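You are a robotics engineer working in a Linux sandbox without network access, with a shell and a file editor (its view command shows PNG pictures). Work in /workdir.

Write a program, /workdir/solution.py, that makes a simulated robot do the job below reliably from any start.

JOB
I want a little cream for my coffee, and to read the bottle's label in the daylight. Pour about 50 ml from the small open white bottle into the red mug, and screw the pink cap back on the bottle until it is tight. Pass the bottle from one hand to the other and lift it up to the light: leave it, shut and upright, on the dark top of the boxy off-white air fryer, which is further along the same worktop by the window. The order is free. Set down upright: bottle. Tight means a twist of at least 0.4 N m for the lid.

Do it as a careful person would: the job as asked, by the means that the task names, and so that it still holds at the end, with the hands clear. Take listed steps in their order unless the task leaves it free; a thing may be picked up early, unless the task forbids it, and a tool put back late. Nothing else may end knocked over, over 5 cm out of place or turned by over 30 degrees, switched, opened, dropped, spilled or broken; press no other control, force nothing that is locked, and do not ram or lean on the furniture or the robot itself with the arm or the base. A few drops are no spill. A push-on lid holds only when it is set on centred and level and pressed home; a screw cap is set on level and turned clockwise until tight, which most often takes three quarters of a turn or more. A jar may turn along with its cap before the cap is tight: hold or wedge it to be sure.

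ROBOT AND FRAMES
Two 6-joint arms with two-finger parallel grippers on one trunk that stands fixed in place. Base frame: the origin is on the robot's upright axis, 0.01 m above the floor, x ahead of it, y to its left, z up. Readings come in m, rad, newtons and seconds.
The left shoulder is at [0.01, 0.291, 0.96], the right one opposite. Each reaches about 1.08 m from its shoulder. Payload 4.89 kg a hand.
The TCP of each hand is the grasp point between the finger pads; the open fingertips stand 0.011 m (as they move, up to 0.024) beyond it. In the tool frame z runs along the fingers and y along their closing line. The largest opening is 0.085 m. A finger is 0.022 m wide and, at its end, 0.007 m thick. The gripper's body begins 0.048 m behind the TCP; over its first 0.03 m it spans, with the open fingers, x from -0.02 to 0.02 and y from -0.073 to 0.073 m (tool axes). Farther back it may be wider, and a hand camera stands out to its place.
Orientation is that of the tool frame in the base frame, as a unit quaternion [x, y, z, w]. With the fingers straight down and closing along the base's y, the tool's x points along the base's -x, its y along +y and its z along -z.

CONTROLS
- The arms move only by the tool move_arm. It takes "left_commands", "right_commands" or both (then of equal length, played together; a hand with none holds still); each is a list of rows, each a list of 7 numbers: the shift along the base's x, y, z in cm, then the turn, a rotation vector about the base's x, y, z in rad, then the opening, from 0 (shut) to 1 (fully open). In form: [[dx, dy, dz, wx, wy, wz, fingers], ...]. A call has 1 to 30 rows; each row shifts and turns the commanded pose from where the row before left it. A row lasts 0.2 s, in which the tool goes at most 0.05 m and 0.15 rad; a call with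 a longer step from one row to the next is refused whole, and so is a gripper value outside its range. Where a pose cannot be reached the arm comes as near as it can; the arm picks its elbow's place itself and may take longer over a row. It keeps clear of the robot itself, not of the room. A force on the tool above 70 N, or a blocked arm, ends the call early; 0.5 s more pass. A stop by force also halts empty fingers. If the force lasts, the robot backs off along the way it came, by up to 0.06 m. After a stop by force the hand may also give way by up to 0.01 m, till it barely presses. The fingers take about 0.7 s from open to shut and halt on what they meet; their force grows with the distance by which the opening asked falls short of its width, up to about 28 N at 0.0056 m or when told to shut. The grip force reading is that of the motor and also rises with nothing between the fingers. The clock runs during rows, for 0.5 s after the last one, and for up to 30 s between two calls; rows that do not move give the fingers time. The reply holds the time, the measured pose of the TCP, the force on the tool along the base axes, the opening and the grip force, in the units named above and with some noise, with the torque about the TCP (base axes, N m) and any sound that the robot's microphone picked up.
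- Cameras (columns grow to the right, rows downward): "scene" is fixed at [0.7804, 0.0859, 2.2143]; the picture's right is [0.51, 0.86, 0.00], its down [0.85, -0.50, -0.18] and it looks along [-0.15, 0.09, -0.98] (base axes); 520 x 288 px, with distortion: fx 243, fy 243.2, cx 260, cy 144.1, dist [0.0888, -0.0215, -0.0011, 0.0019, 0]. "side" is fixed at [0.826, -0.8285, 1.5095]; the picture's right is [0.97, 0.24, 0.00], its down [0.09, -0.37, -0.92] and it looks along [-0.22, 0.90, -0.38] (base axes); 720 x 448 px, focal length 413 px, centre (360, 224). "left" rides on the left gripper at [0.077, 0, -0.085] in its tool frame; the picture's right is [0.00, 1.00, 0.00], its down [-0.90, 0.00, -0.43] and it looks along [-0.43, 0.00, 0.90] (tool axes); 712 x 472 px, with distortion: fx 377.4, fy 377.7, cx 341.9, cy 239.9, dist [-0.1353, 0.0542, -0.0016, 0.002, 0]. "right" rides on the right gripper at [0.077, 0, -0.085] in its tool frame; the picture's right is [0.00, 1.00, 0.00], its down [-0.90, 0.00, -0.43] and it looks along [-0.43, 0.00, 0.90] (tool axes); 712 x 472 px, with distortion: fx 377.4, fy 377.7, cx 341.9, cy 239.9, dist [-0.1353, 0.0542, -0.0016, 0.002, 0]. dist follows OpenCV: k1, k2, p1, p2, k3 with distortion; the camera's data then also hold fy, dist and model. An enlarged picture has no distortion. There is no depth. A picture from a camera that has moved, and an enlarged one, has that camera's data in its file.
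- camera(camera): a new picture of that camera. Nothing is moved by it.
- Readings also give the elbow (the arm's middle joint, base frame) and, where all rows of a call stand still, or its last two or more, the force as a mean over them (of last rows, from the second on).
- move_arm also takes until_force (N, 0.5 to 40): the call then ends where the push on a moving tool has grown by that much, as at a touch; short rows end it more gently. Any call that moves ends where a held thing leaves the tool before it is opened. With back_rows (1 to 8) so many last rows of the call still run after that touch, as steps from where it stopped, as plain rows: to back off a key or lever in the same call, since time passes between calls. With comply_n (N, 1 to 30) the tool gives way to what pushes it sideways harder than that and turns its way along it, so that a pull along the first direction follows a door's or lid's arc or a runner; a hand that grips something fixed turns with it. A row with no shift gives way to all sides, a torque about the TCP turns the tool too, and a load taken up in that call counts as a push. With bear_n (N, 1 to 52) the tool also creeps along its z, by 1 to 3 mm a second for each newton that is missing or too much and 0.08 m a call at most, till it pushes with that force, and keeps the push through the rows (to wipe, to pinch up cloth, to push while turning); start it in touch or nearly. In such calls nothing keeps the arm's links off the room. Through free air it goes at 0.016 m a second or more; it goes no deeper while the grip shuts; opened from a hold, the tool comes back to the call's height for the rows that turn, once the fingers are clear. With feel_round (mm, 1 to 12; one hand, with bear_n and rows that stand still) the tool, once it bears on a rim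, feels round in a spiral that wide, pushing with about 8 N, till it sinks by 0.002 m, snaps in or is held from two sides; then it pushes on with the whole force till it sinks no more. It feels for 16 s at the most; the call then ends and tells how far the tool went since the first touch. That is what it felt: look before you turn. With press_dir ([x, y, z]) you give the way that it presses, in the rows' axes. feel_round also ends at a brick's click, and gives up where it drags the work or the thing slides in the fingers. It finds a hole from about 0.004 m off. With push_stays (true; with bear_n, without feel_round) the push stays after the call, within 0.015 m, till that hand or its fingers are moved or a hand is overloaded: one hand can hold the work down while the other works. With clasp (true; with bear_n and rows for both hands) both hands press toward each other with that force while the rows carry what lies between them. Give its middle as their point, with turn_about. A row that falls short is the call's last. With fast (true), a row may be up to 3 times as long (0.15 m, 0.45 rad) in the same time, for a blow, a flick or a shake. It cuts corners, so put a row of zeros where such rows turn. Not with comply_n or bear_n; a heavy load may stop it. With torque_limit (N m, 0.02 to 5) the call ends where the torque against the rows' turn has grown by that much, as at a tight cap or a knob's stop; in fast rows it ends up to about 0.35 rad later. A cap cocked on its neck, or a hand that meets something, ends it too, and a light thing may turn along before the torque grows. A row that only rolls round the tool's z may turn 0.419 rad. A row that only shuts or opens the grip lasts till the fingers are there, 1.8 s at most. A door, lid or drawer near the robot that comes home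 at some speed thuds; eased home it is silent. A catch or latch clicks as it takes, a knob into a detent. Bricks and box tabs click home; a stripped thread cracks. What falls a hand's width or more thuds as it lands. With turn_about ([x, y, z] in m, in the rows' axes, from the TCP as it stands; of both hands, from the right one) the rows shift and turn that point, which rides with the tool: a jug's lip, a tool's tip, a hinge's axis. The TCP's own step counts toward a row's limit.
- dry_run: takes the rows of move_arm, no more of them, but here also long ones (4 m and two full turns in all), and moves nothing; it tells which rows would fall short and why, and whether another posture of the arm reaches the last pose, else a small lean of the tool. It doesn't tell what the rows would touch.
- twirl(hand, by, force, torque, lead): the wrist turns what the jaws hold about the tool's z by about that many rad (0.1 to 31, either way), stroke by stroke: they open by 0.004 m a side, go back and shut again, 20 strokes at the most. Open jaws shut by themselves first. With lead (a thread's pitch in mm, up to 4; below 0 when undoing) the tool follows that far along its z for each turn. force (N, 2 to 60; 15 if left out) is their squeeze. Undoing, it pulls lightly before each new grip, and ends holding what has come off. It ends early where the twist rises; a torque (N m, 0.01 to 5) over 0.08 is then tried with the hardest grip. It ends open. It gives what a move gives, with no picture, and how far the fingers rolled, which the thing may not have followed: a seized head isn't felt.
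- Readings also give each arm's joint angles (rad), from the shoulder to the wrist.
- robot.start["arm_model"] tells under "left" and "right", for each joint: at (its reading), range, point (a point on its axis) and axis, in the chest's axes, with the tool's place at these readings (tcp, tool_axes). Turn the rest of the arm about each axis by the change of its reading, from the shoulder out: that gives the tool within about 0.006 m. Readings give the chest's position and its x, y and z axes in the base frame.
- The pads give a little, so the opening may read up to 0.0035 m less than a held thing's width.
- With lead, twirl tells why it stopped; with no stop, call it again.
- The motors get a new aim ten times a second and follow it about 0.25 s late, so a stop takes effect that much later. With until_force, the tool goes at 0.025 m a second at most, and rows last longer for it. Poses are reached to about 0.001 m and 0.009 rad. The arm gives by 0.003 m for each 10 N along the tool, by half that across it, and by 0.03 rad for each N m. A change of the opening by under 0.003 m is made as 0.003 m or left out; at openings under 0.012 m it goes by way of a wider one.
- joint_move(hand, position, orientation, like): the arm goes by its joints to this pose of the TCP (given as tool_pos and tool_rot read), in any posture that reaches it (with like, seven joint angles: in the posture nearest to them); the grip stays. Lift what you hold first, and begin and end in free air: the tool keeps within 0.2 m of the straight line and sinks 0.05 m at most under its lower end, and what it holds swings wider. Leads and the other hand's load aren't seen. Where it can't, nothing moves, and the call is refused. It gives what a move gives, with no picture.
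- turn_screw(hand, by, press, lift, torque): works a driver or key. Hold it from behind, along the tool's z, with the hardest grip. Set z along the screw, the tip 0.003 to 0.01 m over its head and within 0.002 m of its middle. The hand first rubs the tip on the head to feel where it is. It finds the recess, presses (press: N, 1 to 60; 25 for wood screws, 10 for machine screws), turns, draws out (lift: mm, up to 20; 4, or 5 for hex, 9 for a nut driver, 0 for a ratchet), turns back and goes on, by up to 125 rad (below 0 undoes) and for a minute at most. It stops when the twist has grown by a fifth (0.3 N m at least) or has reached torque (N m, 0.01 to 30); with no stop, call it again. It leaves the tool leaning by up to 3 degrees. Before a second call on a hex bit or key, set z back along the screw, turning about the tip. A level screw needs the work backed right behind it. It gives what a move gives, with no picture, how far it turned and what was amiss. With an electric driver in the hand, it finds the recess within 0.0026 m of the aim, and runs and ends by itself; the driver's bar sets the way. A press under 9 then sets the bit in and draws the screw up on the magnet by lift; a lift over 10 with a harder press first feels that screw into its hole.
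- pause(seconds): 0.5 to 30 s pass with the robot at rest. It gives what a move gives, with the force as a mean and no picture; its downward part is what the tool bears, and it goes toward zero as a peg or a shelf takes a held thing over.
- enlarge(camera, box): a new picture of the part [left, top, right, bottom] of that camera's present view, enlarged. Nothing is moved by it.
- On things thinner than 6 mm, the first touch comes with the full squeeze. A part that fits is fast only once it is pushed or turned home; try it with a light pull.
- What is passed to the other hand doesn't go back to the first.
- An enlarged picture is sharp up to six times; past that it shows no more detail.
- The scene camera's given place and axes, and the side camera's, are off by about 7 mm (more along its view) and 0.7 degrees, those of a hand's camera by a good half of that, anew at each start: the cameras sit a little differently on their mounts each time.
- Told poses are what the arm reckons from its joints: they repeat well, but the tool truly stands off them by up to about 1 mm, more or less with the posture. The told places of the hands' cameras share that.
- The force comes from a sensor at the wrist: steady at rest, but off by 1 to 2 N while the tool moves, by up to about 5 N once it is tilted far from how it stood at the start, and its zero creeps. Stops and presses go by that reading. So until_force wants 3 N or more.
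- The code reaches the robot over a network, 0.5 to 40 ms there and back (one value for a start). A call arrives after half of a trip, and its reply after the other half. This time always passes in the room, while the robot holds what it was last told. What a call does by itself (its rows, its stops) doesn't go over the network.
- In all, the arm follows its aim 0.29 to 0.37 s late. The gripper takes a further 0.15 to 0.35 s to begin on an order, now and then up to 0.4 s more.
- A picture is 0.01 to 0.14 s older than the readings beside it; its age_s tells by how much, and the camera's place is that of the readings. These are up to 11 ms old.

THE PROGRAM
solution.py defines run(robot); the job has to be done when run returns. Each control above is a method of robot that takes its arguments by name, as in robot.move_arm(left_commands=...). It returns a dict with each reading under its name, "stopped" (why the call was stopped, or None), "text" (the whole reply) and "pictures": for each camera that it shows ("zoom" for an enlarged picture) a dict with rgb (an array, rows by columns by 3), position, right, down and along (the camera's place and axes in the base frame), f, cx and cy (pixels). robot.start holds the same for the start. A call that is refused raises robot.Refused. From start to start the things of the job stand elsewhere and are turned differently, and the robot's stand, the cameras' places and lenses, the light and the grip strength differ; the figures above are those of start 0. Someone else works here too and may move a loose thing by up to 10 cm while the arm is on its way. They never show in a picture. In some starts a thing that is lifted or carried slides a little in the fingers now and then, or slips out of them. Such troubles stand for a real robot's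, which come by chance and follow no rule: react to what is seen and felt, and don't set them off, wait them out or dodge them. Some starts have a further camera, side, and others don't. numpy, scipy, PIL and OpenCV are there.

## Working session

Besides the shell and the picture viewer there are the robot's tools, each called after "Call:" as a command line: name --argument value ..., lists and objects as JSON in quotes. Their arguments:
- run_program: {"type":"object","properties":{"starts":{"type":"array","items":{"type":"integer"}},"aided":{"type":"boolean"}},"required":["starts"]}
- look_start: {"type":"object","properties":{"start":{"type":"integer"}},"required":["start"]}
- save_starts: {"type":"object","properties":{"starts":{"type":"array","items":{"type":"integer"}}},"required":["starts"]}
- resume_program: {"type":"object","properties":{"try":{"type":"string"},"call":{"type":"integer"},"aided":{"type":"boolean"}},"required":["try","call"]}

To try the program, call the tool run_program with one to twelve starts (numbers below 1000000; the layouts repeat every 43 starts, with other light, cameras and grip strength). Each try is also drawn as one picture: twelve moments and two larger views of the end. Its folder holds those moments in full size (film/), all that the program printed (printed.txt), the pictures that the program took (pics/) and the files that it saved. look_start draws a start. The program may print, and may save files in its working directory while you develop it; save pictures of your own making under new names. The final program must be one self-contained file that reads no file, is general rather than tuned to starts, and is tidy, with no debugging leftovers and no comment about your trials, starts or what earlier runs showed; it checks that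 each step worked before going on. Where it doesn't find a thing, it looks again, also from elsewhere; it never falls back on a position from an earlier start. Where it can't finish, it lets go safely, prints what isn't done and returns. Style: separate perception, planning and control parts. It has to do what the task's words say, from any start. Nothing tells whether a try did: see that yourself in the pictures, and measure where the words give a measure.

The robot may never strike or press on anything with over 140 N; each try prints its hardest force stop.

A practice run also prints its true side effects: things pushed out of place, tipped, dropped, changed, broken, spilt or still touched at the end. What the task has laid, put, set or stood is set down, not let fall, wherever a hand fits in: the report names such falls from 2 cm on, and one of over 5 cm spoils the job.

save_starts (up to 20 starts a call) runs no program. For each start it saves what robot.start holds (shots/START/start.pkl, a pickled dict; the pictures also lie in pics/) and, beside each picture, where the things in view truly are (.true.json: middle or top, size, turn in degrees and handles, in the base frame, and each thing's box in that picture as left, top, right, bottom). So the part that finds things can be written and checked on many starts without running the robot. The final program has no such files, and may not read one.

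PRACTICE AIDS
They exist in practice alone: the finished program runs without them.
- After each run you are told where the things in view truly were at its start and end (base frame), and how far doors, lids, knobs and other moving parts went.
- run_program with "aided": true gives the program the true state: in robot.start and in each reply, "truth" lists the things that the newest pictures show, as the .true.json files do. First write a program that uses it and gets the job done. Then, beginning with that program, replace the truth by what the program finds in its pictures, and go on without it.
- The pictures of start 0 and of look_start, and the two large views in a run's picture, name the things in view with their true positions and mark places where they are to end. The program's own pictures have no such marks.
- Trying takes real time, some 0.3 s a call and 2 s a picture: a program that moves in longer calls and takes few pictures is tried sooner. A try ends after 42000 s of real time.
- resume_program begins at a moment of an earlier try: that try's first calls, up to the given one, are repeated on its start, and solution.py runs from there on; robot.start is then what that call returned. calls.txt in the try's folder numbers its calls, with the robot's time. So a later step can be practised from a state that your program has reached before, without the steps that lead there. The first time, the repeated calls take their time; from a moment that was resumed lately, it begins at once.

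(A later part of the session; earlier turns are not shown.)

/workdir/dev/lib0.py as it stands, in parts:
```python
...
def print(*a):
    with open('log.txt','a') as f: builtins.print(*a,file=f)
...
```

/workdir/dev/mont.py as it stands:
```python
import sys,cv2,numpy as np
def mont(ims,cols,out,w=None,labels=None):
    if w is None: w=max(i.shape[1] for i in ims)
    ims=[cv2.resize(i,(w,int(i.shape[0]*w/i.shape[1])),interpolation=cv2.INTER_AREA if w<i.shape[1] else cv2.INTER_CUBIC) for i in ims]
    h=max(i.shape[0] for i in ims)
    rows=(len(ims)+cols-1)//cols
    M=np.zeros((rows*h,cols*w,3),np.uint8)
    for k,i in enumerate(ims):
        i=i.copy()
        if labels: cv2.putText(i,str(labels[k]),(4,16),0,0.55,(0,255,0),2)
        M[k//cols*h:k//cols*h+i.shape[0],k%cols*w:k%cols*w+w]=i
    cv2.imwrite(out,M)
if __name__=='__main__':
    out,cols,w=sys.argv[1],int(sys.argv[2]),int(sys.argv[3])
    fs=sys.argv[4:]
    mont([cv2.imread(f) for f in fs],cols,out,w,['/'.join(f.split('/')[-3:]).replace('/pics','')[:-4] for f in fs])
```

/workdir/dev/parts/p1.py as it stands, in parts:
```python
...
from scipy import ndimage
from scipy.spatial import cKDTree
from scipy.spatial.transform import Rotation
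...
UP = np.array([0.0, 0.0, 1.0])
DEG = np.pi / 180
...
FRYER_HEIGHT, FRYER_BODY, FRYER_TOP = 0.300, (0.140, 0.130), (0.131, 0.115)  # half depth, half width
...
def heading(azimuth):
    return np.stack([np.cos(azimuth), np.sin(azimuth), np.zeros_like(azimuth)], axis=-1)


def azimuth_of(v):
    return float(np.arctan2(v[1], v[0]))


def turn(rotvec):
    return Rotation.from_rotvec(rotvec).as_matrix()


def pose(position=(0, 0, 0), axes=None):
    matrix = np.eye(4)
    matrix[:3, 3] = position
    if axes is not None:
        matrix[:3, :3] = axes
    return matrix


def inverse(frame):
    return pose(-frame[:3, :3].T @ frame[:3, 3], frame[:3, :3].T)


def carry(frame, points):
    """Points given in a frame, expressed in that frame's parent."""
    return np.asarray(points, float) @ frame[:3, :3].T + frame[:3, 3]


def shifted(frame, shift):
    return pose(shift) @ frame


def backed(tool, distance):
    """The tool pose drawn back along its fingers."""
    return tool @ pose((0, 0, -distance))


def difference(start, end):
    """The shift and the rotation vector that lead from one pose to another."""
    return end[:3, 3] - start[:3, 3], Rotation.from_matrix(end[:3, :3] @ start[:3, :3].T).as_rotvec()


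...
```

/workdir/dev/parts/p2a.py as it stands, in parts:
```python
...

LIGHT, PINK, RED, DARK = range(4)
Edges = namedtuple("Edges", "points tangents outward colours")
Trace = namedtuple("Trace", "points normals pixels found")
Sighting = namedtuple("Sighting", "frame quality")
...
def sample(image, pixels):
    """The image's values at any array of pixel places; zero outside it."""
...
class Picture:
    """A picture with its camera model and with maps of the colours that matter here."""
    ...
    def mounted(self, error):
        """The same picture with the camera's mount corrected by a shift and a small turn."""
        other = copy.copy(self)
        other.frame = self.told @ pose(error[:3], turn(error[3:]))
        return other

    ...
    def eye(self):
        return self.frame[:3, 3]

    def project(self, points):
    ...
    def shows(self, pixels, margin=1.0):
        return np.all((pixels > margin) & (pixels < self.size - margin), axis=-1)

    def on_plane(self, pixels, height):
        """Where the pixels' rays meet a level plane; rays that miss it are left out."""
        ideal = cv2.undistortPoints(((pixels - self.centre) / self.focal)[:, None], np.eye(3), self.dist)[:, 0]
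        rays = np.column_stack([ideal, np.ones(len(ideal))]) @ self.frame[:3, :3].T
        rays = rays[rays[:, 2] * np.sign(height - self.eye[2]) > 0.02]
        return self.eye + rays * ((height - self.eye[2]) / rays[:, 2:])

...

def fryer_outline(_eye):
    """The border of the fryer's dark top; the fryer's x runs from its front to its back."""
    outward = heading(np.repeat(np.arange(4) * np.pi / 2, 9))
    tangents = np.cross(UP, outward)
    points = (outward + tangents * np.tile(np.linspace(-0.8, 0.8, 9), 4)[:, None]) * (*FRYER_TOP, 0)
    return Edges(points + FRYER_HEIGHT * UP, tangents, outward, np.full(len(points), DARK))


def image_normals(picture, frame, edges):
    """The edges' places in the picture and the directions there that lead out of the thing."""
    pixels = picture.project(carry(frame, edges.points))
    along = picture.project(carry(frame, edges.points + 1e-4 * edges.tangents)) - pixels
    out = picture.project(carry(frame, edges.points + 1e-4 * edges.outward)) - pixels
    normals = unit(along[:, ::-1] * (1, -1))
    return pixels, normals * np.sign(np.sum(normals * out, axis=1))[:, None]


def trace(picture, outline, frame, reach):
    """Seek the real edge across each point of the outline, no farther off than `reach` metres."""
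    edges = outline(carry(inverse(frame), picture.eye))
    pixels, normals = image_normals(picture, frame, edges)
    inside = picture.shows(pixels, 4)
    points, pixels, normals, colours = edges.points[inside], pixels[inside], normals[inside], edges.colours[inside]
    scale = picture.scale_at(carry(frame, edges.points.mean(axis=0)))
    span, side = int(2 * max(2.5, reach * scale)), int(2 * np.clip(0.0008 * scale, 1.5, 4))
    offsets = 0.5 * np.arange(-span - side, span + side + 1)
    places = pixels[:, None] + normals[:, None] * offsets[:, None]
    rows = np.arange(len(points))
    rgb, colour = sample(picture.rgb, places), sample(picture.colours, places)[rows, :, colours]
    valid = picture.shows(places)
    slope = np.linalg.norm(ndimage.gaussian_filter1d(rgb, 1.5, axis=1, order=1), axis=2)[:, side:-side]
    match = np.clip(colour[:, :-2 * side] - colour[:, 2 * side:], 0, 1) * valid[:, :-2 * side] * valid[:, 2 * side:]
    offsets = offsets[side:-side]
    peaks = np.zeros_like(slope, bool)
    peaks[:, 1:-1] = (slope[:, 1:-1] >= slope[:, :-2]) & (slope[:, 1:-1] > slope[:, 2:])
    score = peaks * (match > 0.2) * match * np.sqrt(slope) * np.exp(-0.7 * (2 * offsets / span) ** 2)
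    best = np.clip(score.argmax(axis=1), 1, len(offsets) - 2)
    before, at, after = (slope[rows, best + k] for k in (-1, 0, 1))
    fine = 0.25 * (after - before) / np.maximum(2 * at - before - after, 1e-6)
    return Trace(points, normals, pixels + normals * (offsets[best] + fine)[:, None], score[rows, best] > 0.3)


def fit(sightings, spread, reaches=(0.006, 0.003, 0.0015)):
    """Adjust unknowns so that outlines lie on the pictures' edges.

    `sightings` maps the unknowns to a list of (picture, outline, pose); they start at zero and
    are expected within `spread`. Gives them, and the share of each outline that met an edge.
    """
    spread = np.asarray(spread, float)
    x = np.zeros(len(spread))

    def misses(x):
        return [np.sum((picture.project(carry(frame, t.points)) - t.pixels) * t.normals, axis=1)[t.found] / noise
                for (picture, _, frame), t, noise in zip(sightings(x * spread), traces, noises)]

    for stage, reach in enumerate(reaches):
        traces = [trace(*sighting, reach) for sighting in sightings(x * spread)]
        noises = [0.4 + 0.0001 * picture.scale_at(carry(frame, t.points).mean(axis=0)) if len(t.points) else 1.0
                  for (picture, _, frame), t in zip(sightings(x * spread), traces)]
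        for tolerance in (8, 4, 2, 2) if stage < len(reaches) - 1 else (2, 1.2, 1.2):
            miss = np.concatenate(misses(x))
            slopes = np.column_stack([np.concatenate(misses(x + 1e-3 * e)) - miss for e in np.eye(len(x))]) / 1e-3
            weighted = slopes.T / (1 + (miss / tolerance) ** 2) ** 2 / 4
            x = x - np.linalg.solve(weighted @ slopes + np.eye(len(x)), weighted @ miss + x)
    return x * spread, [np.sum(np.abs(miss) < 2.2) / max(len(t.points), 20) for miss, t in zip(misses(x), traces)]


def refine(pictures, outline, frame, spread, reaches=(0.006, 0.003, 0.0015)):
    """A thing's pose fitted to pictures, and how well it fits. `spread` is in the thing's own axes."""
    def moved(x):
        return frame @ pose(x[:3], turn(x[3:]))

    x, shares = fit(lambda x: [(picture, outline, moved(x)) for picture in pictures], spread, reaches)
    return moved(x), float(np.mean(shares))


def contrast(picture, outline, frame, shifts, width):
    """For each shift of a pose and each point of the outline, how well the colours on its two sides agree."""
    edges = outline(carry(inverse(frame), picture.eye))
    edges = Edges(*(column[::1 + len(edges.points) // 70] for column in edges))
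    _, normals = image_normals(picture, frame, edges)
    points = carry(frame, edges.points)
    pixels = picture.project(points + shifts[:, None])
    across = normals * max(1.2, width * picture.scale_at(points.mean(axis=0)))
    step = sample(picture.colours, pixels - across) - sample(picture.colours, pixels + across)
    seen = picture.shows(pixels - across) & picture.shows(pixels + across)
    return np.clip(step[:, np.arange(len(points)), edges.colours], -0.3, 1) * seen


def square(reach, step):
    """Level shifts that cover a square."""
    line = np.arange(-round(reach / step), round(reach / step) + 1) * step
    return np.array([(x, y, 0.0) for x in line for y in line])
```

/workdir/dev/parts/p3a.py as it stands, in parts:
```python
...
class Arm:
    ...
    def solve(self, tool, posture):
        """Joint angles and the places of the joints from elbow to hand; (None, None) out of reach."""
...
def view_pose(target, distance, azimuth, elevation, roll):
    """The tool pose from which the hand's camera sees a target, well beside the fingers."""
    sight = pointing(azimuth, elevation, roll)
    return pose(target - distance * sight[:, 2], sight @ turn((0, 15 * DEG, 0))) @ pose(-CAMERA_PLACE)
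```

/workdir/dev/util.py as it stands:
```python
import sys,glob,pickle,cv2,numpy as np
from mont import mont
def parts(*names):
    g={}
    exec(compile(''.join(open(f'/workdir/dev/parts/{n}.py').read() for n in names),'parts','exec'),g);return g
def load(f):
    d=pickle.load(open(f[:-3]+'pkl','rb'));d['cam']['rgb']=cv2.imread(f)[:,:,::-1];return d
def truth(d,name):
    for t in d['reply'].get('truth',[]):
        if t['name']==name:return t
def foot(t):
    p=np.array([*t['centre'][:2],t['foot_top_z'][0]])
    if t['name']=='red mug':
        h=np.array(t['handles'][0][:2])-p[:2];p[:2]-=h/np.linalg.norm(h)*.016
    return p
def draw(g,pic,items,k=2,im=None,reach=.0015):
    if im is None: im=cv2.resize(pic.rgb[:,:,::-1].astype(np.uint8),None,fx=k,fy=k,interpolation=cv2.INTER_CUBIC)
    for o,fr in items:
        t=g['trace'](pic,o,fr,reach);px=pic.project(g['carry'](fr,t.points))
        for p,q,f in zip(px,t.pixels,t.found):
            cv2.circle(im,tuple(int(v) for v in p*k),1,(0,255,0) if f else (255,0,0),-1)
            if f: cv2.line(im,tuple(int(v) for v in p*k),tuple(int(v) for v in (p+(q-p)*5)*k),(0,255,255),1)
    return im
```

Call:
run_program --starts '[431,433,436,437,439,442,445,449,453,458,463,469]' --aided true

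```text
start 431: the program ran to its end; ended at 15 s after 10 calls; force stops 0; side effects: none; picture: runs/013_start431/film.png
truly, at the start (base frame, m): cream bottle middle [0.876, -0.047, 0.989], turned -167.0 degrees; red mug middle [0.771, -0.229, 0.956], turned 89.0 degrees; air fryer middle [0.871, 0.449, 1.06], turned -84.0 degrees
truly, at the end (base frame, m): cream bottle middle [0.876, -0.047, 0.989], turned -167.0 degrees; red mug middle [0.771, -0.229, 0.956], turned 89.0 degrees; air fryer middle [0.871, 0.449, 1.06], turned -84.0 degrees; lid middle [0.798, 0.029, 0.918], turned 6.0 degrees; sugar bowl middle [0.745, 0.154, 0.935], turned 6.0 degrees; air fryer timer dial middle [0.73, 0.376, 1.146], turned to 0.0 degrees (shut 0.0, open 270.0)
truly, parts that move: can crusher ram slides from 0 (shut) to 100 (open) mm: 0 at the start, 0 to 0 on the way, 0 at the end; air fryer timer dial turns from 0 (shut) to 270 (open) degrees: 0 at the start, 0 to 0 on the way, 0 at the end

start 433: the program ran to its end; ended at 15 s after 10 calls; force stops 0; side effects: none; picture: runs/013_start433/film.png
truly, at the start (base frame, m): cream bottle middle [0.848, -0.143, 0.978], turned 126.0 degrees; red mug middle [0.792, -0.285, 0.945], turned 30.0 degrees; air fryer middle [0.857, 0.291, 1.049], turned -84.0 degrees; air fryer timer dial middle [0.717, 0.217, 1.135], turned to 0.0 degrees (shut 0.0, open 270.0)
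truly, at the end (base frame, m): cream bottle middle [0.848, -0.143, 0.978], turned 126.0 degrees; red mug middle [0.792, -0.285, 0.945], turned 30.0 degrees; air fryer middle [0.857, 0.291, 1.049], turned -84.0 degrees; lid middle [0.775, -0.136, 0.907], turned -4.0 degrees; sugar bowl middle [0.744, -0.003, 0.924], turned -4.0 degrees; sugar spoon middle [0.84, 0.001, 0.903], turned -4.0 degrees; air fryer timer dial middle [0.717, 0.217, 1.135], turned to 0.0 degrees (shut 0.0, open 270.0); air fryer temperature dial middle [0.704, 0.332, 1.135], turned to 0.0 degrees (shut 0.0, open 270.0); measuring jug middle [0.966, -0.005, 0.964], turned -164.0 degrees
truly, parts that move: air fryer timer dial turns from 0 (shut) to 270 (open) degrees: 0 at the start, 0 to 0 on the way, 0 at the end; can crusher ram slides from 0 (shut) to 100 (open) mm: 0 at the start, 0 to 0 on the way, 0 at the end; air fryer temperature dial turns from 0 (shut) to 270 (open) degrees: 0 at the start, 0 to 0 on the way, 0 at the end

start 436: the program ran to its end; ended at 23 s after 14 calls; force stops 0; side effects: none; picture: runs/013_start436/film.png
truly, at the start (base frame, m): cream bottle middle [0.504, -0.773, 0.987], turned -109.0 degrees; red mug middle [0.284, -0.769, 0.954], turned -59.0 degrees; air fryer middle [0.85, -0.448, 1.058], turned -136.0 degrees
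truly, at the end (base frame, m): cream bottle middle [0.504, -0.773, 0.987], turned -109.0 degrees; red mug middle [0.284, -0.769, 0.954], turned -59.0 degrees; air fryer middle [0.85, -0.448, 1.058], turned -136.0 degrees; lid middle [0.476, -0.65, 0.916], turned -46.0 degrees; sugar bowl middle [0.541, -0.531, 0.933], turned -46.0 degrees; sugar spoon middle [0.615, -0.592, 0.912], turned -46.0 degrees; air fryer timer dial middle [0.706, -0.382, 1.144], turned to 0.0 degrees (shut 0.0, open 270.0)
truly, parts that move: air fryer temperature dial turns from 0 (shut) to 270 (open) degrees: 0 at the start, 0 to 0 on the way, 0 at the end; air fryer timer dial turns from 0 (shut) to 270 (open) degrees: 0 at the start, 0 to 0 on the way, 0 at the end; can crusher ram slides from 0 (shut) to 100 (open) mm: 0 at the start, 0 to 0 on the way, 0 at the end

start 437: the program ran to its end; ended at 15 s after 10 calls; force stops 0; side effects: none; picture: runs/013_start437/film.png
truly, at the start (base frame, m): cream bottle middle [0.8, -0.017, 0.984], turned 14.0 degrees; red mug middle [0.868, -0.2, 0.951], turned -29.0 degrees; air fryer middle [0.828, 0.38, 1.055], turned -87.0 degrees
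truly, at the end (base frame, m): cream bottle middle [0.8, -0.017, 0.984], turned 14.0 degrees; red mug middle [0.868, -0.2, 0.951], turned -29.0 degrees; air fryer middle [0.828, 0.38, 1.055], turned -87.0 degrees; lid middle [0.731, -0.035, 0.913], turned 3.0 degrees; sugar bowl middle [0.685, 0.093, 0.93], turned 3.0 degrees; sugar spoon middle [0.78, 0.108, 0.909], turned 2.0 degrees; air fryer timer dial middle [0.683, 0.315, 1.141], turned to 0.0 degrees (shut 0.0, open 270.0); measuring jug middle [0.906, 0.116, 0.97], turned -157.0 degrees; can crusher ram middle [1.049, -0.201, 1.114], slid to 0.0 (shut 0.0, open 0.1); air fryer temperature dial middle [0.678, 0.431, 1.141], turned to 0.0 degrees (shut 0.0, open 270.0)
truly, parts that move: can crusher ram slides from 0 (shut) to 100 (open) mm: 0 at the start, 0 to 0 on the way, 0 at the end; can crusher lever turns from 0 (shut) to 125 (open) degrees: 0 at the start, 0 to 0 on the way, 0 at the end; air fryer timer dial turns from 0 (shut) to 270 (open) degrees: 0 at the start, 0 to 0 on the way, 0 at the end; air fryer temperature dial turns from 0 (shut) to 270 (open) degrees: 0 at the start, 0 to 0 on the way, 0 at the end

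start 439: the program ran to its end; ended at 15 s after 10 calls; force stops 0; side effects: none; picture: runs/013_start439/film.png
truly, at the start (base frame, m): cream bottle middle [0.894, -0.234, 0.977], turned -54.0 degrees; red mug middle [0.769, -0.313, 0.944], turned -151.0 degrees; air fryer middle [0.874, 0.251, 1.048], turned -99.0 degrees; air fryer timer dial middle [0.719, 0.216, 1.134], turned to 0.0 degrees (shut 0.0, open 270.0)
truly, at the end (base frame, m): cream bottle middle [0.894, -0.234, 0.977], turned -54.0 degrees; red mug middle [0.769, -0.313, 0.944], turned -151.0 degrees; air fryer middle [0.874, 0.251, 1.048], turned -99.0 degrees; lid middle [0.774, -0.159, 0.906], turned -2.0 degrees; sugar bowl middle [0.739, -0.028, 0.923], turned -2.0 degrees; sugar spoon middle [0.834, -0.02, 0.902], turned -2.0 degrees; air fryer timer dial middle [0.719, 0.216, 1.134], turned to 0.0 degrees (shut 0.0, open 270.0); air fryer temperature dial middle [0.737, 0.331, 1.134], turned to 0.0 degrees (shut 0.0, open 270.0); measuring jug middle [0.96, -0.022, 0.963], turned -162.0 degrees; can crusher ram middle [1.078, -0.35, 1.106], slid to 0.0 (shut 0.0, open 0.1)
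truly, parts that move: air fryer timer dial turns from 0 (shut) to 270 (open) degrees: 0 at the start, 0 to 0 on the way, 0 at the end; can crusher ram slides from 0 (shut) to 100 (open) mm: 0 at the start, 0 to 0 on the way, 0 at the end; air fryer temperature dial turns from 0 (shut) to 270 (open) degrees: 0 at the start, 0 to 0 on the way, 0 at the end

start 442: the program ran to its end; ended at 16 s after 10 calls; force stops 0; side effects: none; picture: runs/013_start442/film.png
truly, at the start (base frame, m): cream bottle middle [0.85, -0.279, 0.974], turned -101.0 degrees; red mug middle [0.763, -0.448, 0.941], turned -153.0 degrees; air fryer middle [0.893, 0.198, 1.045], turned -95.0 degrees
truly, at the end (base frame, m): cream bottle middle [0.85, -0.279, 0.974], turned -101.0 degrees; red mug middle [0.763, -0.448, 0.941], turned -153.0 degrees; air fryer middle [0.893, 0.198, 1.045], turned -95.0 degrees; lid middle [0.744, -0.201, 0.903], turned -5.0 degrees; sugar bowl middle [0.715, -0.068, 0.92], turned -5.0 degrees; sugar spoon middle [0.811, -0.065, 0.899], turned -5.0 degrees; can crusher ram middle [1.038, -0.407, 1.103], slid to 0.0 (shut 0.0, open 0.1); air fryer timer dial middle [0.741, 0.152, 1.131], turned to 0.0 degrees (shut 0.0, open 270.0); air fryer temperature dial middle [0.751, 0.268, 1.131], turned to 0.0 degrees (shut 0.0, open 270.0)
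truly, parts that move: air fryer timer dial turns from 0 (shut) to 270 (open) degrees: 0 at the start, 0 to 0 on the way, 0 at the end; can crusher ram slides from 0 (shut) to 100 (open) mm: 0 at the start, 0 to 0 on the way, 0 at the end; can crusher lever turns from 0 (shut) to 125 (open) degrees: 0 at the start, 0 to 0 on the way, 0 at the end; air fryer temperature dial turns from 0 (shut) to 270 (open) degrees: 0 at the start, 0 to 0 on the way, 0 at the end

start 445: the program ran to its end; ended at 16 s after 10 calls; force stops 0; side effects: none; picture: runs/013_start445/film.png
truly, at the start (base frame, m): cream bottle middle [0.765, -0.281, 0.973], turned 64.0 degrees; red mug middle [0.616, -0.37, 0.94], turned -72.0 degrees; air fryer middle [0.85, 0.193, 1.044], turned -95.0 degrees; air fryer timer dial middle [0.698, 0.149, 1.13], turned to 0.0 degrees (shut 0.0, open 270.0)
truly, at the end (base frame, m): cream bottle middle [0.765, -0.281, 0.973], turned 64.0 degrees; red mug middle [0.616, -0.37, 0.94], turned -72.0 degrees; air fryer middle [0.85, 0.193, 1.044], turned -95.0 degrees; lid middle [0.698, -0.204, 0.902], turned -5.0 degrees; sugar bowl middle [0.67, -0.071, 0.919], turned -5.0 degrees; air fryer timer dial middle [0.698, 0.149, 1.13], turned to 0.0 degrees (shut 0.0, open 270.0); air fryer temperature dial middle [0.708, 0.265, 1.13], turned to 0.0 degrees (shut 0.0, open 270.0); sugar spoon middle [0.765, -0.069, 0.898], turned -6.0 degrees
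truly, parts that move: air fryer timer dial turns from 0 (shut) to 270 (open) degrees: 0 at the start, 0 to 0 on the way, 0 at the end; air fryer temperature dial turns from 0 (shut) to 270 (open) degrees: 0 at the start, 0 to 0 on the way, 0 at the end; can crusher ram slides from 0 (shut) to 100 (open) mm: 0 at the start, 0 to 0 on the way, 0 at the end

start 449: the program ran to its end; ended at 15 s after 10 calls; force stops 0; side effects: none; picture: runs/013_start449/film.png
truly, at the start (base frame, m): cream bottle middle [0.74, -0.281, 0.986], turned 80.0 degrees; red mug middle [0.628, -0.326, 0.953], turned -32.0 degrees; air fryer middle [0.856, 0.223, 1.057], turned -97.0 degrees; air fryer timer dial middle [0.703, 0.183, 1.143], turned to 0.0 degrees (shut 0.0, open 270.0)
truly, at the end (base frame, m): cream bottle middle [0.74, -0.281, 0.986], turned 80.0 degrees; red mug middle [0.628, -0.326, 0.953], turned -32.0 degrees; air fryer middle [0.856, 0.223, 1.057], turned -97.0 degrees; lid middle [0.693, -0.17, 0.915], turned -7.0 degrees; sugar bowl middle [0.669, -0.036, 0.932], turned -7.0 degrees; air fryer timer dial middle [0.703, 0.183, 1.143], turned to 0.0 degrees (shut 0.0, open 270.0); air fryer temperature dial middle [0.717, 0.299, 1.143], turned to 0.0 degrees (shut 0.0, open 270.0); sugar spoon middle [0.764, -0.037, 0.911], turned -7.0 degrees
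truly, parts that move: air fryer timer dial turns from 0 (shut) to 270 (open) degrees: 0 at the start, 0 to 0 on the way, 0 at the end; can crusher ram slides from 0 (shut) to 100 (open) mm: 0 at the start, 0 to 0 on the way, 0 at the end; air fryer temperature dial turns from 0 (shut) to 270 (open) degrees: 0 at the start, 0 to 0 on the way, 0 at the end

start 453: the program ran to its end; ended at 16 s after 10 calls; force stops 0; side effects: none; picture: runs/013_start453/film.png
truly, at the start (base frame, m): cream bottle middle [0.809, -0.18, 0.981], turned -178.0 degrees; red mug middle [0.666, -0.392, 0.948], turned -65.0 degrees; air fryer middle [0.841, 0.212, 1.052], turned -95.0 degrees; air fryer timer dial middle [0.689, 0.166, 1.138], turned to 0.0 degrees (shut 0.0, open 270.0)
truly, at the end (base frame, m): cream bottle middle [0.809, -0.18, 0.981], turned -178.0 degrees; red mug middle [0.666, -0.392, 0.948], turned -65.0 degrees; air fryer middle [0.841, 0.212, 1.052], turned -95.0 degrees; lid middle [0.692, -0.187, 0.91], turned -5.0 degrees; sugar bowl middle [0.663, -0.054, 0.927], turned -5.0 degrees; sugar spoon middle [0.759, -0.051, 0.906], turned -5.0 degrees; air fryer timer dial middle [0.689, 0.166, 1.138], turned to 0.0 degrees (shut 0.0, open 270.0); air fryer temperature dial middle [0.698, 0.282, 1.138], turned to 0.0 degrees (shut 0.0, open 270.0); measuring jug middle [0.885, -0.059, 0.967], turned -165.0 degrees
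truly, parts that move: air fryer timer dial turns from 0 (shut) to 270 (open) degrees: 0 at the start, 0 to 0 on the way, 0 at the end; can crusher ram slides from 0 (shut) to 100 (open) mm: 0 at the start, 0 to 0 on the way, 0 at the end; air fryer temperature dial turns from 0 (shut) to 270 (open) degrees: 0 at the start, 0 to 0 on the way, 0 at the end

start 458: the program ran to its end; ended at 15 s after 10 calls; force stops 0; side effects: none; picture: runs/013_start458/film.png
truly, at the start (base frame, m): cream bottle middle [0.822, -0.177, 0.981], turned 110.0 degrees; red mug middle [0.677, -0.374, 0.948], turned 8.0 degrees; air fryer middle [0.887, 0.246, 1.052], turned -93.0 degrees
truly, at the end (base frame, m): cream bottle middle [0.822, -0.177, 0.981], turned 110.0 degrees; red mug middle [0.677, -0.374, 0.948], turned 8.0 degrees; air fryer middle [0.887, 0.246, 1.052], turned -93.0 degrees; lid middle [0.753, -0.158, 0.91], turned -3.0 degrees; sugar bowl middle [0.719, -0.026, 0.927], turned -3.0 degrees; air fryer timer dial middle [0.737, 0.195, 1.138], turned to 0.0 degrees (shut 0.0, open 270.0); sugar spoon middle [0.814, -0.02, 0.906], turned -3.0 degrees; air fryer temperature dial middle [0.743, 0.311, 1.138], turned to 0.0 degrees (shut 0.0, open 270.0)
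truly, parts that move: air fryer timer dial turns from 0 (shut) to 270 (open) degrees: 0 at the start, 0 to 0 on the way, 0 at the end; can crusher ram slides from 0 (shut) to 100 (open) mm: 0 at the start, 0 to 0 on the way, 0 at the end; air fryer temperature dial turns from 0 (shut) to 270 (open) degrees: 0 at the start, 0 to 0 on the way, 0 at the end

start 463: the program ran to its end; ended at 16 s after 10 calls; force stops 0; side effects: none; picture: runs/013_start463/film.png
truly, at the start (base frame, m): cream bottle middle [0.848, -0.055, 0.987], turned 47.0 degrees; red mug middle [0.897, -0.202, 0.955], turned -160.0 degrees; air fryer middle [0.83, 0.414, 1.059], turned -85.0 degrees
truly, at the end (base frame, m): cream bottle middle [0.848, -0.055, 0.987], turned 47.0 degrees; red mug middle [0.897, -0.202, 0.955], turned -160.0 degrees; air fryer middle [0.83, 0.414, 1.059], turned -85.0 degrees; lid middle [0.755, -0.005, 0.917], turned 5.0 degrees; sugar bowl middle [0.702, 0.121, 0.934], turned 5.0 degrees; can crusher ram middle [1.08, -0.154, 1.117], slid to 0.0 (shut 0.0, open 0.1); sugar spoon middle [0.796, 0.141, 0.913], turned 5.0 degrees; air fryer timer dial middle [0.689, 0.343, 1.145], turned to 0.0 degrees (shut 0.0, open 270.0); measuring jug middle [0.922, 0.155, 0.974], turned -155.0 degrees; air fryer temperature dial middle [0.678, 0.458, 1.145], turned to 0.0 degrees (shut 0.0, open 270.0)
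truly, parts that move: can crusher ram slides from 0 (shut) to 100 (open) mm: 0 at the start, 0 to 0 on the way, 0 at the end; can crusher lever turns from 0 (shut) to 125 (open) degrees: 0 at the start, 0 to 0 on the way, 0 at the end; air fryer timer dial turns from 0 (shut) to 270 (open) degrees: 0 at the start, 0 to 0 on the way, 0 at the end; air fryer temperature dial turns from 0 (shut) to 270 (open) degrees: 0 at the start, 0 to 0 on the way, 0 at the end

start 469: the program ran to its end; ended at 15 s after 10 calls; force stops 0; side effects: none; picture: runs/013_start469/film.png
truly, at the start (base frame, m): cream bottle middle [0.819, -0.143, 0.971], turned 119.0 degrees; red mug middle [0.693, -0.252, 0.939], turned -56.0 degrees; air fryer middle [0.849, 0.323, 1.043], turned -89.0 degrees; air fryer timer dial middle [0.702, 0.262, 1.129], turned to 0.0 degrees (shut 0.0, open 270.0)
truly, at the end (base frame, m): cream bottle middle [0.819, -0.143, 0.971], turned 119.0 degrees; red mug middle [0.693, -0.252, 0.939], turned -56.0 degrees; air fryer middle [0.849, 0.323, 1.043], turned -89.0 degrees; lid middle [0.742, -0.089, 0.901], turned 1.0 degrees; sugar bowl middle [0.699, 0.04, 0.918], turned 1.0 degrees; air fryer timer dial middle [0.702, 0.262, 1.129], turned to 0.0 degrees (shut 0.0, open 270.0); sugar spoon middle [0.794, 0.053, 0.897], turned 1.0 degrees; air fryer temperature dial middle [0.7, 0.378, 1.129], turned to 0.0 degrees (shut 0.0, open 270.0)
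truly, parts that move: air fryer timer dial turns from 0 (shut) to 270 (open) degrees: 0 at the start, 0 to 0 on the way, 0 at the end; can crusher ram slides from 0 (shut) to 100 (open) mm: 0 at the start, 0 to 0 on the way, 0 at the end; air fryer temperature dial turns from 0 (shut) to 270 (open) degrees: 0 at the start, 0 to 0 on the way, 0 at the end
```

```bash
cd /workdir; python3 dev/mont.py /tmp/b.png 5 400 runs/013_start431/x*.png runs/013_start449/x*.png runs/013_start436/x00[1-46]*.png; cat runs/013_start436/log.txt
```

```text
lor0 -10 0 [ 0.57 -0.1   1.35]
lor1 -55 0 [ 0.33 -0.48  1.35]
v0 -27.93184798693742 0 [ 0.33 -0.68  1.22]
v1 -52.93184798693742 -10 [ 0.3  -0.59  1.15]
v2 -72.93184798693741 0 [ 0.29 -0.62  1.18]
lol0 10 0 [0.44 0.23 1.44]
lol1 -35 0 [ 0.47 -0.15  1.44]
```

View /tmp/b.png

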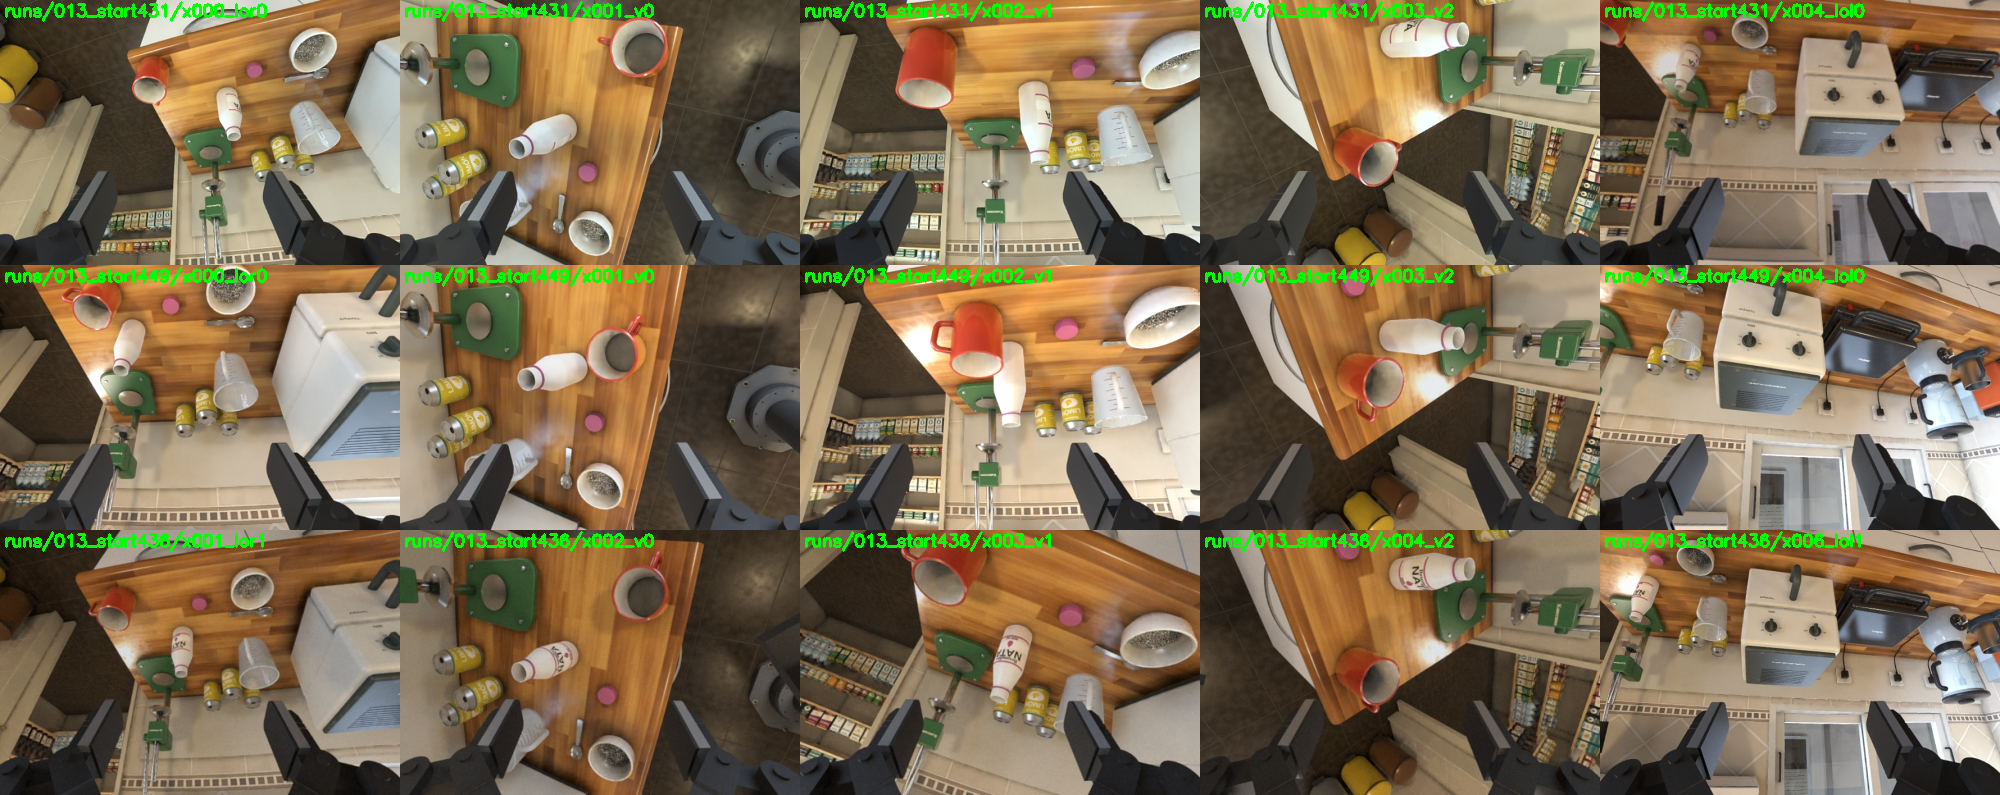

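```bash
cd /workdir && python3 - <<'E'
s=open('dev/parts/p2a.py').read()
a=s.index('def fit(');b=s.index('def contrast(')
s=s[:a]+'''def fit(views, spread, reaches, traces=None):
    """Adjust unknowns so that outlines lie on the pictures' edges.

    `views` maps the unknowns to a list of (picture, outline, pose); they start at zero and are
    expected within `spread`. Edges are sought anew for each reach, after any `traces` given.
    Gives the unknowns, and for each view the share of the outline that lies on an edge.
    """
    def misses(x):
        return [np.sum((picture.project(carry(frame, t.points)) - t.pixels) * t.normals, axis=1)[t.found] / t.noise
                for (picture, _, frame), t in zip(views(x * spread), traces)]

    def improved(x, tolerances):
        for tolerance in tolerances:
            miss = np.concatenate(misses(x))
            slopes = np.column_stack([np.concatenate(misses(x + 1e-3 * e)) - miss for e in np.eye(len(x))]) / 1e-3
            weighted = slopes.T / (1 + (miss / tolerance) ** 2) ** 2 / 4
            x = x - np.linalg.solve(weighted @ slopes + np.eye(len(x)), weighted @ miss + x)
        return x

    x = improved(np.zeros(len(spread)), (100, 20, 8, 4) if traces else ())
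    for reach in reaches:
        traces = [trace(*view, reach) for view in views(x * spread)]
        x = improved(x, (8, 4, 2) if reach > reaches[-1] else (2, 1.2, 1.2))
    return x * spread, [np.sum(np.abs(miss) < 2.2) / t.expected for miss, t in zip(misses(x), traces)]


def nudged(frame, change):
    return frame @ pose(change[:3], turn(change[3:]))


def refine(picture, outline, frame, spread, reach):
    """A thing's pose fitted to a picture. `spread` holds shifts and turns in the thing's own axes."""
    x, shares = fit(lambda x: [(picture, outline, nudged(frame, x))], spread, (reach, reach / 2, reach / 4))
    return Sighting(nudged(frame, x), shares[0])


'''+s[b:]
s=s.replace('"points normals pixels found")','"points normals pixels found noise expected")')
s=s.replace("    return Trace(points, normals, pixels + normals * (offsets[best] + fine)[:, None], score[rows, best] > 0.3)",
"    return Trace(points, normals, pixels + normals * (offsets[best] + fine)[:, None], score[rows, best] > 0.3,\n                 noise=0.4 + 0.0001 * scale, expected=max(len(points), 0.6 * len(edges.points)))")
s=s.replace("other.frame = self.told @ pose(error[:3], turn(error[3:]))","other.frame = nudged(self.told, error)")
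a=s.index('def nudged');b=s.index('def refine')
nud=s[a:b];s=s[:a]+s[b:]
a=s.index('def fryer_outline');b=s.index('def image_normals')
s=s[:a]+'''def fryer_outline(_eye):
    """The border of the fryer's dark top and the foot of its light front; its x runs from front to back."""
    outward = heading(np.repeat(np.arange(4) * np.pi / 2, 9))
    tangents = np.cross(UP, outward)
    border = (outward + tangents * np.tile(np.linspace(-0.8, 0.8, 9), 4)[:, None]) * (*FRYER_TOP, 0)
    return Edges(border + FRYER_HEIGHT * UP, tangents, outward, np.full(len(border), DARK))


'''.replace(" and the foot of its light front; its","; the fryer's")+s[b:]
open('dev/parts/p2a.py','w').write(s)
s=open('dev/parts/p1.py').read()
s=s.replace('def backed(','''def nudged(frame, change):
    """A pose moved by a shift and a rotation vector in its own axes."""
    return frame @ pose(change[:3], turn(change[3:]))


def backed(''')
open('dev/parts/p1.py','w').write(s)
s=open('dev/parts/p3a.py').read()
s=s.replace("15 * DEG","22 * DEG").replace("sees a target, well beside the fingers","looks at a target")
open('dev/parts/p3a.py','w').write(s)
E
cat > dev/parts/p2b.py <<'E'
def search(picture, outline, guesses, shifts, step, spread):
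    """The best sighting of an outline among some guessed poses, each tried with all the shifts."""
    ranked = []
    for guess in guesses:
        scores = contrast(picture, outline, guess, shifts, 0.6 * step).mean(axis=1)
        ranked.append((scores.max(), shifted(guess, shifts[scores.argmax()])))
    ranked.sort(key=lambda entry: -entry[0])
    sightings = [refine(picture, outline, frame, spread, 1.5 * step)
                 for score, frame in ranked[:4] if score > max(0.08, 0.6 * ranked[0][0])]
    return max(sightings, key=lambda sighting: sighting.quality, default=Sighting(None, 0.0))


def find_near(picture, outline, frame, reach, leeway=0.001):
    """A standing thing within a level reach of a pose, whose height is right to within the leeway."""
    tile = min(2 * reach, 0.1)
    guesses = [shifted(frame, shift) for shift in square(reach - tile / 2, tile)]
    return search(picture, outline, guesses, square(tile / 2, 0.004), 0.004, (0.01, 0.01, leeway, 0, 0, 0))


def wood_places(picture, height):
    """Points of the worktop that a picture shows bare."""
    rows, columns = np.nonzero(cv2.erode(picture.wood, np.ones((7, 7), np.uint8))[::4, ::4])
    places = picture.on_plane(4.0 * np.column_stack([columns, rows]), height) if len(rows) else np.zeros((0, 3))
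    return places[np.hypot(places[:, 0], places[:, 1]) < 1.4]


def find_anywhere(picture, outline, height):
    """A standing thing anywhere on the part of the worktop that a picture shows."""
    tile = 0.12
    tiles = np.unique(np.round(wood_places(picture, height)[:, :2] / tile), axis=0) * tile
    return search(picture, outline, [pose((x, y, height)) for x, y in tiles], square(tile / 2, 0.005), 0.005,
                  (0.01, 0.01, 0.005, 0, 0, 0))


def find_fryer(picture, height):
    """The fryer anywhere in a picture that is taken from in front of it."""
    middle = picture.on_plane(picture.centre[None], height + FRYER_HEIGHT)[0] - FRYER_HEIGHT * UP
    yaws = azimuth_of(picture.frame[:3, 2]) + np.arange(-40, 41, 8) * DEG
    return search(picture, fryer_outline, [pose(middle, turn(yaw * UP)) for yaw in yaws], square(0.4, 0.012), 0.012,
                  (0.02, 0.02, 0.006, 0, 0, 0.2))


def calibrate(sightings, height):
    """The error of a hand camera's mount, and the things' poses, from views of them from several sides.

    `sightings` lists (picture, outline, sighting). Gives None where they do not agree.
    """
    outlines = list(dict.fromkeys(outline for _, outline, _ in sightings))
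    middles = [np.mean([s.frame[:2, 3] for _, o, s in sightings if o is outline], axis=0) for outline in outlines]

    def frames(x):
        return {outline: pose((*(middle + shift), height + x[6]))
                for outline, middle, shift in zip(outlines, middles, x[7:].reshape(-1, 2))}

    def views(x):
        return [(picture.mounted(x[:6]), outline, frames(x)[outline]) for picture, outline, _ in sightings]

    spread = np.concatenate([MOUNT_SPREAD, np.full(1 + 2 * len(outlines), 0.02)])
    traces = [trace(picture, outline, sighting.frame, 0.0015) for picture, outline, sighting in sightings]
    x, shares = fit(views, spread, (0.002, 0.0012), traces)
    agreed = all(share > 0.6 * sighting.quality for share, (_, _, sighting) in zip(shares, sightings))
    return (x[:6], frames(x)) if agreed else None


def map_clutter(pictures, middle):
    """Points over the worktop that may be taken up, because no picture shows bare wood behind them."""
    bare = np.vstack([wood_places(picture, middle[2]) for picture in pictures])
    columns = middle + square(0.4, 0.01)
    columns = columns[Delaunay(bare[:, :2]).find_simplex(columns[:, :2]) >= 0]
    points = columns[:, None] + np.arange(0.005, 0.17, 0.01)[:, None] * UP
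    free, seen = np.zeros(points.shape[:2], bool), 0
    for picture in pictures:
        pixels = picture.project(points)
        free |= sample(cv2.erode(picture.wood, np.ones((7, 7), np.uint8)), pixels) > 0
        seen = seen + picture.shows(pixels)
    return points[~free & (seen >= 2)]


E
sed -i 's/from scipy.spatial import cKDTree/from scipy.spatial import Delaunay, cKDTree/' dev/parts/p1.py
sed -i 's/^LIGHT, PINK, RED, DARK = range(4)/LIGHT, PINK, RED, DARK = range(4)\nMOUNT_SPREAD = np.repeat([0.004, 0.4 * DEG], 3)  # how far a hand camera may sit from its told place/' dev/parts/p2a.py
cat > dev/t_find.py <<'E'
from util import *
import time
g=parts('p1','p2a','p2b');globals().update({k:v for k,v in g.items() if not k.startswith('__')})
O={'cream bottle':bottle_outline,'red mug':mug_outline,'lid':cap_outline}
for run in sorted(glob.glob('runs/013_*')):
    D={f.split('_')[-1][:-4]:load(f) for f in sorted(glob.glob(run+'/x*.png'))};T={}
    for d in D.values():
        for t in d['reply']['truth']:T[t['name']]=t
    def err(s,n): return 'none' if s.frame is None else f"{s.quality:.2f}/{np.linalg.norm(s.frame[:2,3]-foot(T[n])[:2])*1000:.0f}"
    t0=time.time();line=run[-3:]
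    for k in D:
        pic=Picture(D[k]['cam'])
        if k.startswith('lor'): line+=' '+k+' '+' '.join(err(find_anywhere(pic,o,.9),n) for n,o in O.items())
        if k.startswith('lo'): line+=' F '+err(find_fryer(pic,foot(T['lid'])[2]),'air fryer')
    S=[];line+=' |'
    for k in ('v0','v1','v2'):
        pic=Picture(D[k]['cam'])
        for n,o in O.items():
            s=find_near(pic,o,pose((*foot(T[n])[:2]+.01,.9)),.04,.005);line+=f' {s.quality:.2f}'
            if s.quality>.5:S.append((pic,o,s))
    r=calibrate(S,.9)
    print(line,None if r is None else [np.round((r[1][o][:3,3]-foot(T[n]))*1000,1).tolist() for n,o in O.items()],f'{time.time()-t0:.0f}s')
    if r: pickle.dump((r[0],{n:r[1][o] for n,o in O.items()}),open(run+'/cal.pk','wb'))
E
python3 dev/t_find.py
```

```text
431 lor0 0.84/7 0.76/5 1.00/9 F 0.47/525 F 0.61/15 | 0.94 0.81 0.98 0.88 0.92 1.00 0.96 0.73 0.59 [[1.6, 1.1, 0.0], [2.2, 1.1, 0.0], [2.1, 0.6, 0.0]] 1s
433 lor0 0.83/1 0.66/2 0.98/2 F 0.36/622 F 0.78/22 | 0.94 0.80 1.00 0.84 0.75 0.98 0.96 0.86 0.98 [[-0.1, 0.4, -0.9], [0.4, -0.6, -0.9], [0.4, -0.1, -0.9]] 1s
436 lor0 0.17/607 none none F 0.64/24 lor1 0.55/4 0.60/3 0.94/4 F 0.47/448 F 0.36/809 F 0.67/28 | 0.90 0.87 0.96 0.76 0.94 1.00 0.92 0.75 0.96 [[-0.2, 0.8, 0.3], [-0.6, 0.5, 0.3], [-0.8, 0.2, 0.3]] 2s
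437 lor0 0.85/5 0.52/4 0.98/2 F 0.33/637 F 0.61/13 | 0.91 0.83 1.00 0.93 0.68 1.00 0.95 0.76 0.98 [[-1.4, 1.3, 1.3], [-0.7, 0.9, 1.3], [-1.4, 0.7, 1.3]] 1s
439 lor0 0.56/5 0.58/4 0.93/5 F 0.42/487 F 0.67/23 | 0.88 0.79 0.94 0.74 0.72 1.00 0.83 0.71 1.00 [[-0.1, -0.2, 0.5], [0.6, 0.5, 0.5], [0.4, -0.9, 0.5]] 1s
442 lor0 0.56/8 0.65/7 1.00/7 F 0.36/539 F 0.94/15 | 0.93 0.82 1.00 0.91 0.84 0.96 0.93 0.84 1.00 [[-1.6, -0.3, 0.2], [-0.7, 0.3, 0.2], [-1.1, -0.4, 0.2]] 1s
445 lor0 0.56/3 0.65/1 0.87/2 F 0.31/529 F 0.94/14 | 0.85 0.80 0.93 0.61 0.91 1.00 0.85 0.75 1.00 [[0.1, -0.8, -1.6], [0.5, -0.6, -1.6], [0.2, -1.9, -1.6]] 1s
449 lor0 0.83/6 0.75/7 0.96/7 F 0.29/545 F 0.67/18 | 0.91 0.90 0.98 0.81 0.83 0.98 0.88 0.85 1.00 [[-1.2, 0.4, -0.0], [-1.3, -0.4, -0.0], [-1.7, 0.6, -0.0]] 1s
453 lor0 0.74/4 0.68/5 0.92/4 F 0.26/588 F 0.75/13 | 0.88 0.82 1.00 0.85 0.82 1.00 0.96 0.70 1.00 [[1.7, 1.9, -1.9], [1.3, 0.7, -1.9], [1.7, 1.0, -1.9]] 1s
458 lor0 0.61/7 0.56/3 0.91/4 F 0.33/668 F 0.67/25 | 0.93 0.70 0.96 0.75 0.82 1.00 0.93 0.68 0.91 [[-1.6, -1.3, -0.9], [-0.9, -0.7, -0.9], [-1.3, -0.9, -0.9]] 1s
463 lor0 0.70/9 0.59/4 0.96/7 F 0.39/896 F 0.61/21 | 0.92 0.83 1.00 0.93 0.90 1.00 0.93 0.84 1.00 [[-1.7, 0.6, 2.1], [-1.5, 1.0, 2.1], [-2.0, 0.7, 1.1]] 1s
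469 lor0 0.70/10 0.67/6 0.91/8 F 0.33/604 F 0.72/23 | 0.90 0.80 0.94 0.81 0.85 0.98 0.90 0.77 0.92 [[0.5, -0.5, 0.1], [1.4, -0.4, 0.1], [0.9, -1.2, -0.9]] 1s
```

```bash
cd /workdir && cat > /tmp/t.py <<'E'
import sys;sys.path.insert(0,'dev')
from util import *
g=parts('p1','p2a','p2b');globals().update({k:v for k,v in g.items() if not k.startswith('__')})
ims=[]
for f in ['runs/013_start431/x004_lol0.png','runs/013_start458/x004_lol0.png','runs/013_start436/x000_lor0.png','runs/013_start442/x004_lol0.png']:
    d=load(f);t=truth(d,'air fryer');pic=Picture(d['cam']);s=find_fryer(pic,foot(t)[2])
    fr=pose(foot(t),turn(UP*(t['yaw']+90)*DEG));print(np.round(np.concatenate(difference(np.eye(4),inverse(fr)@s.frame)),3))
    im=draw(g,pic,[(fryer_outline,s.frame)],3,reach=.004);c=pic.project(fr[:3,3]+UP*.27)*3
    ims.append(cv2.getRectSubPix(im,(900,540),tuple(c)))
mont(ims,2,'/tmp/a.png',900)
ims=[]
for n in (431,449,433,463):
    run=f'runs/013_start{n}';e,F=pickle.load(open(run+'/cal.pk','rb'))
    P=[Picture(load(f)['cam']).mounted(e) for f in sorted(glob.glob(run+'/x*.png'))[:4]];m=F['cream bottle'][:3,3]
    C=map_clutter(P,m)-m;print(len(C))
    for lo,hi in ((0,.02),(.03,.05),(.06,.08),(.1,.12)):
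        im=np.zeros((81,81,3),np.uint8);c=C[(C[:,2]>lo)&(C[:,2]<hi)];im[np.round(40-c[:,0]*100).astype(int),np.round(40-c[:,1]*100).astype(int)]=255
        im=cv2.resize(im,None,fx=4,fy=4,interpolation=0)
        for k,r in (('cream bottle',12),('red mug',16),('lid',8)):
            p=F[k][:3,3]-m;cv2.circle(im,(int(162-p[1]*400),int(162-p[0]*400)),r,(0,0,255))
        ims.append(im)
mont(ims,4,'/tmp/b.png',324)
E
python3 /tmp/t.py
```

```text
[-0.015  0.     0.004  0.     0.     0.001]
[-0.024 -0.001  0.003  0.     0.     0.011]
[-0.024  0.004 -0.004  0.     0.     0.006]
[-0.015  0.001 -0.005  0.     0.     0.01 ]
50212
44044
46015
40474
```

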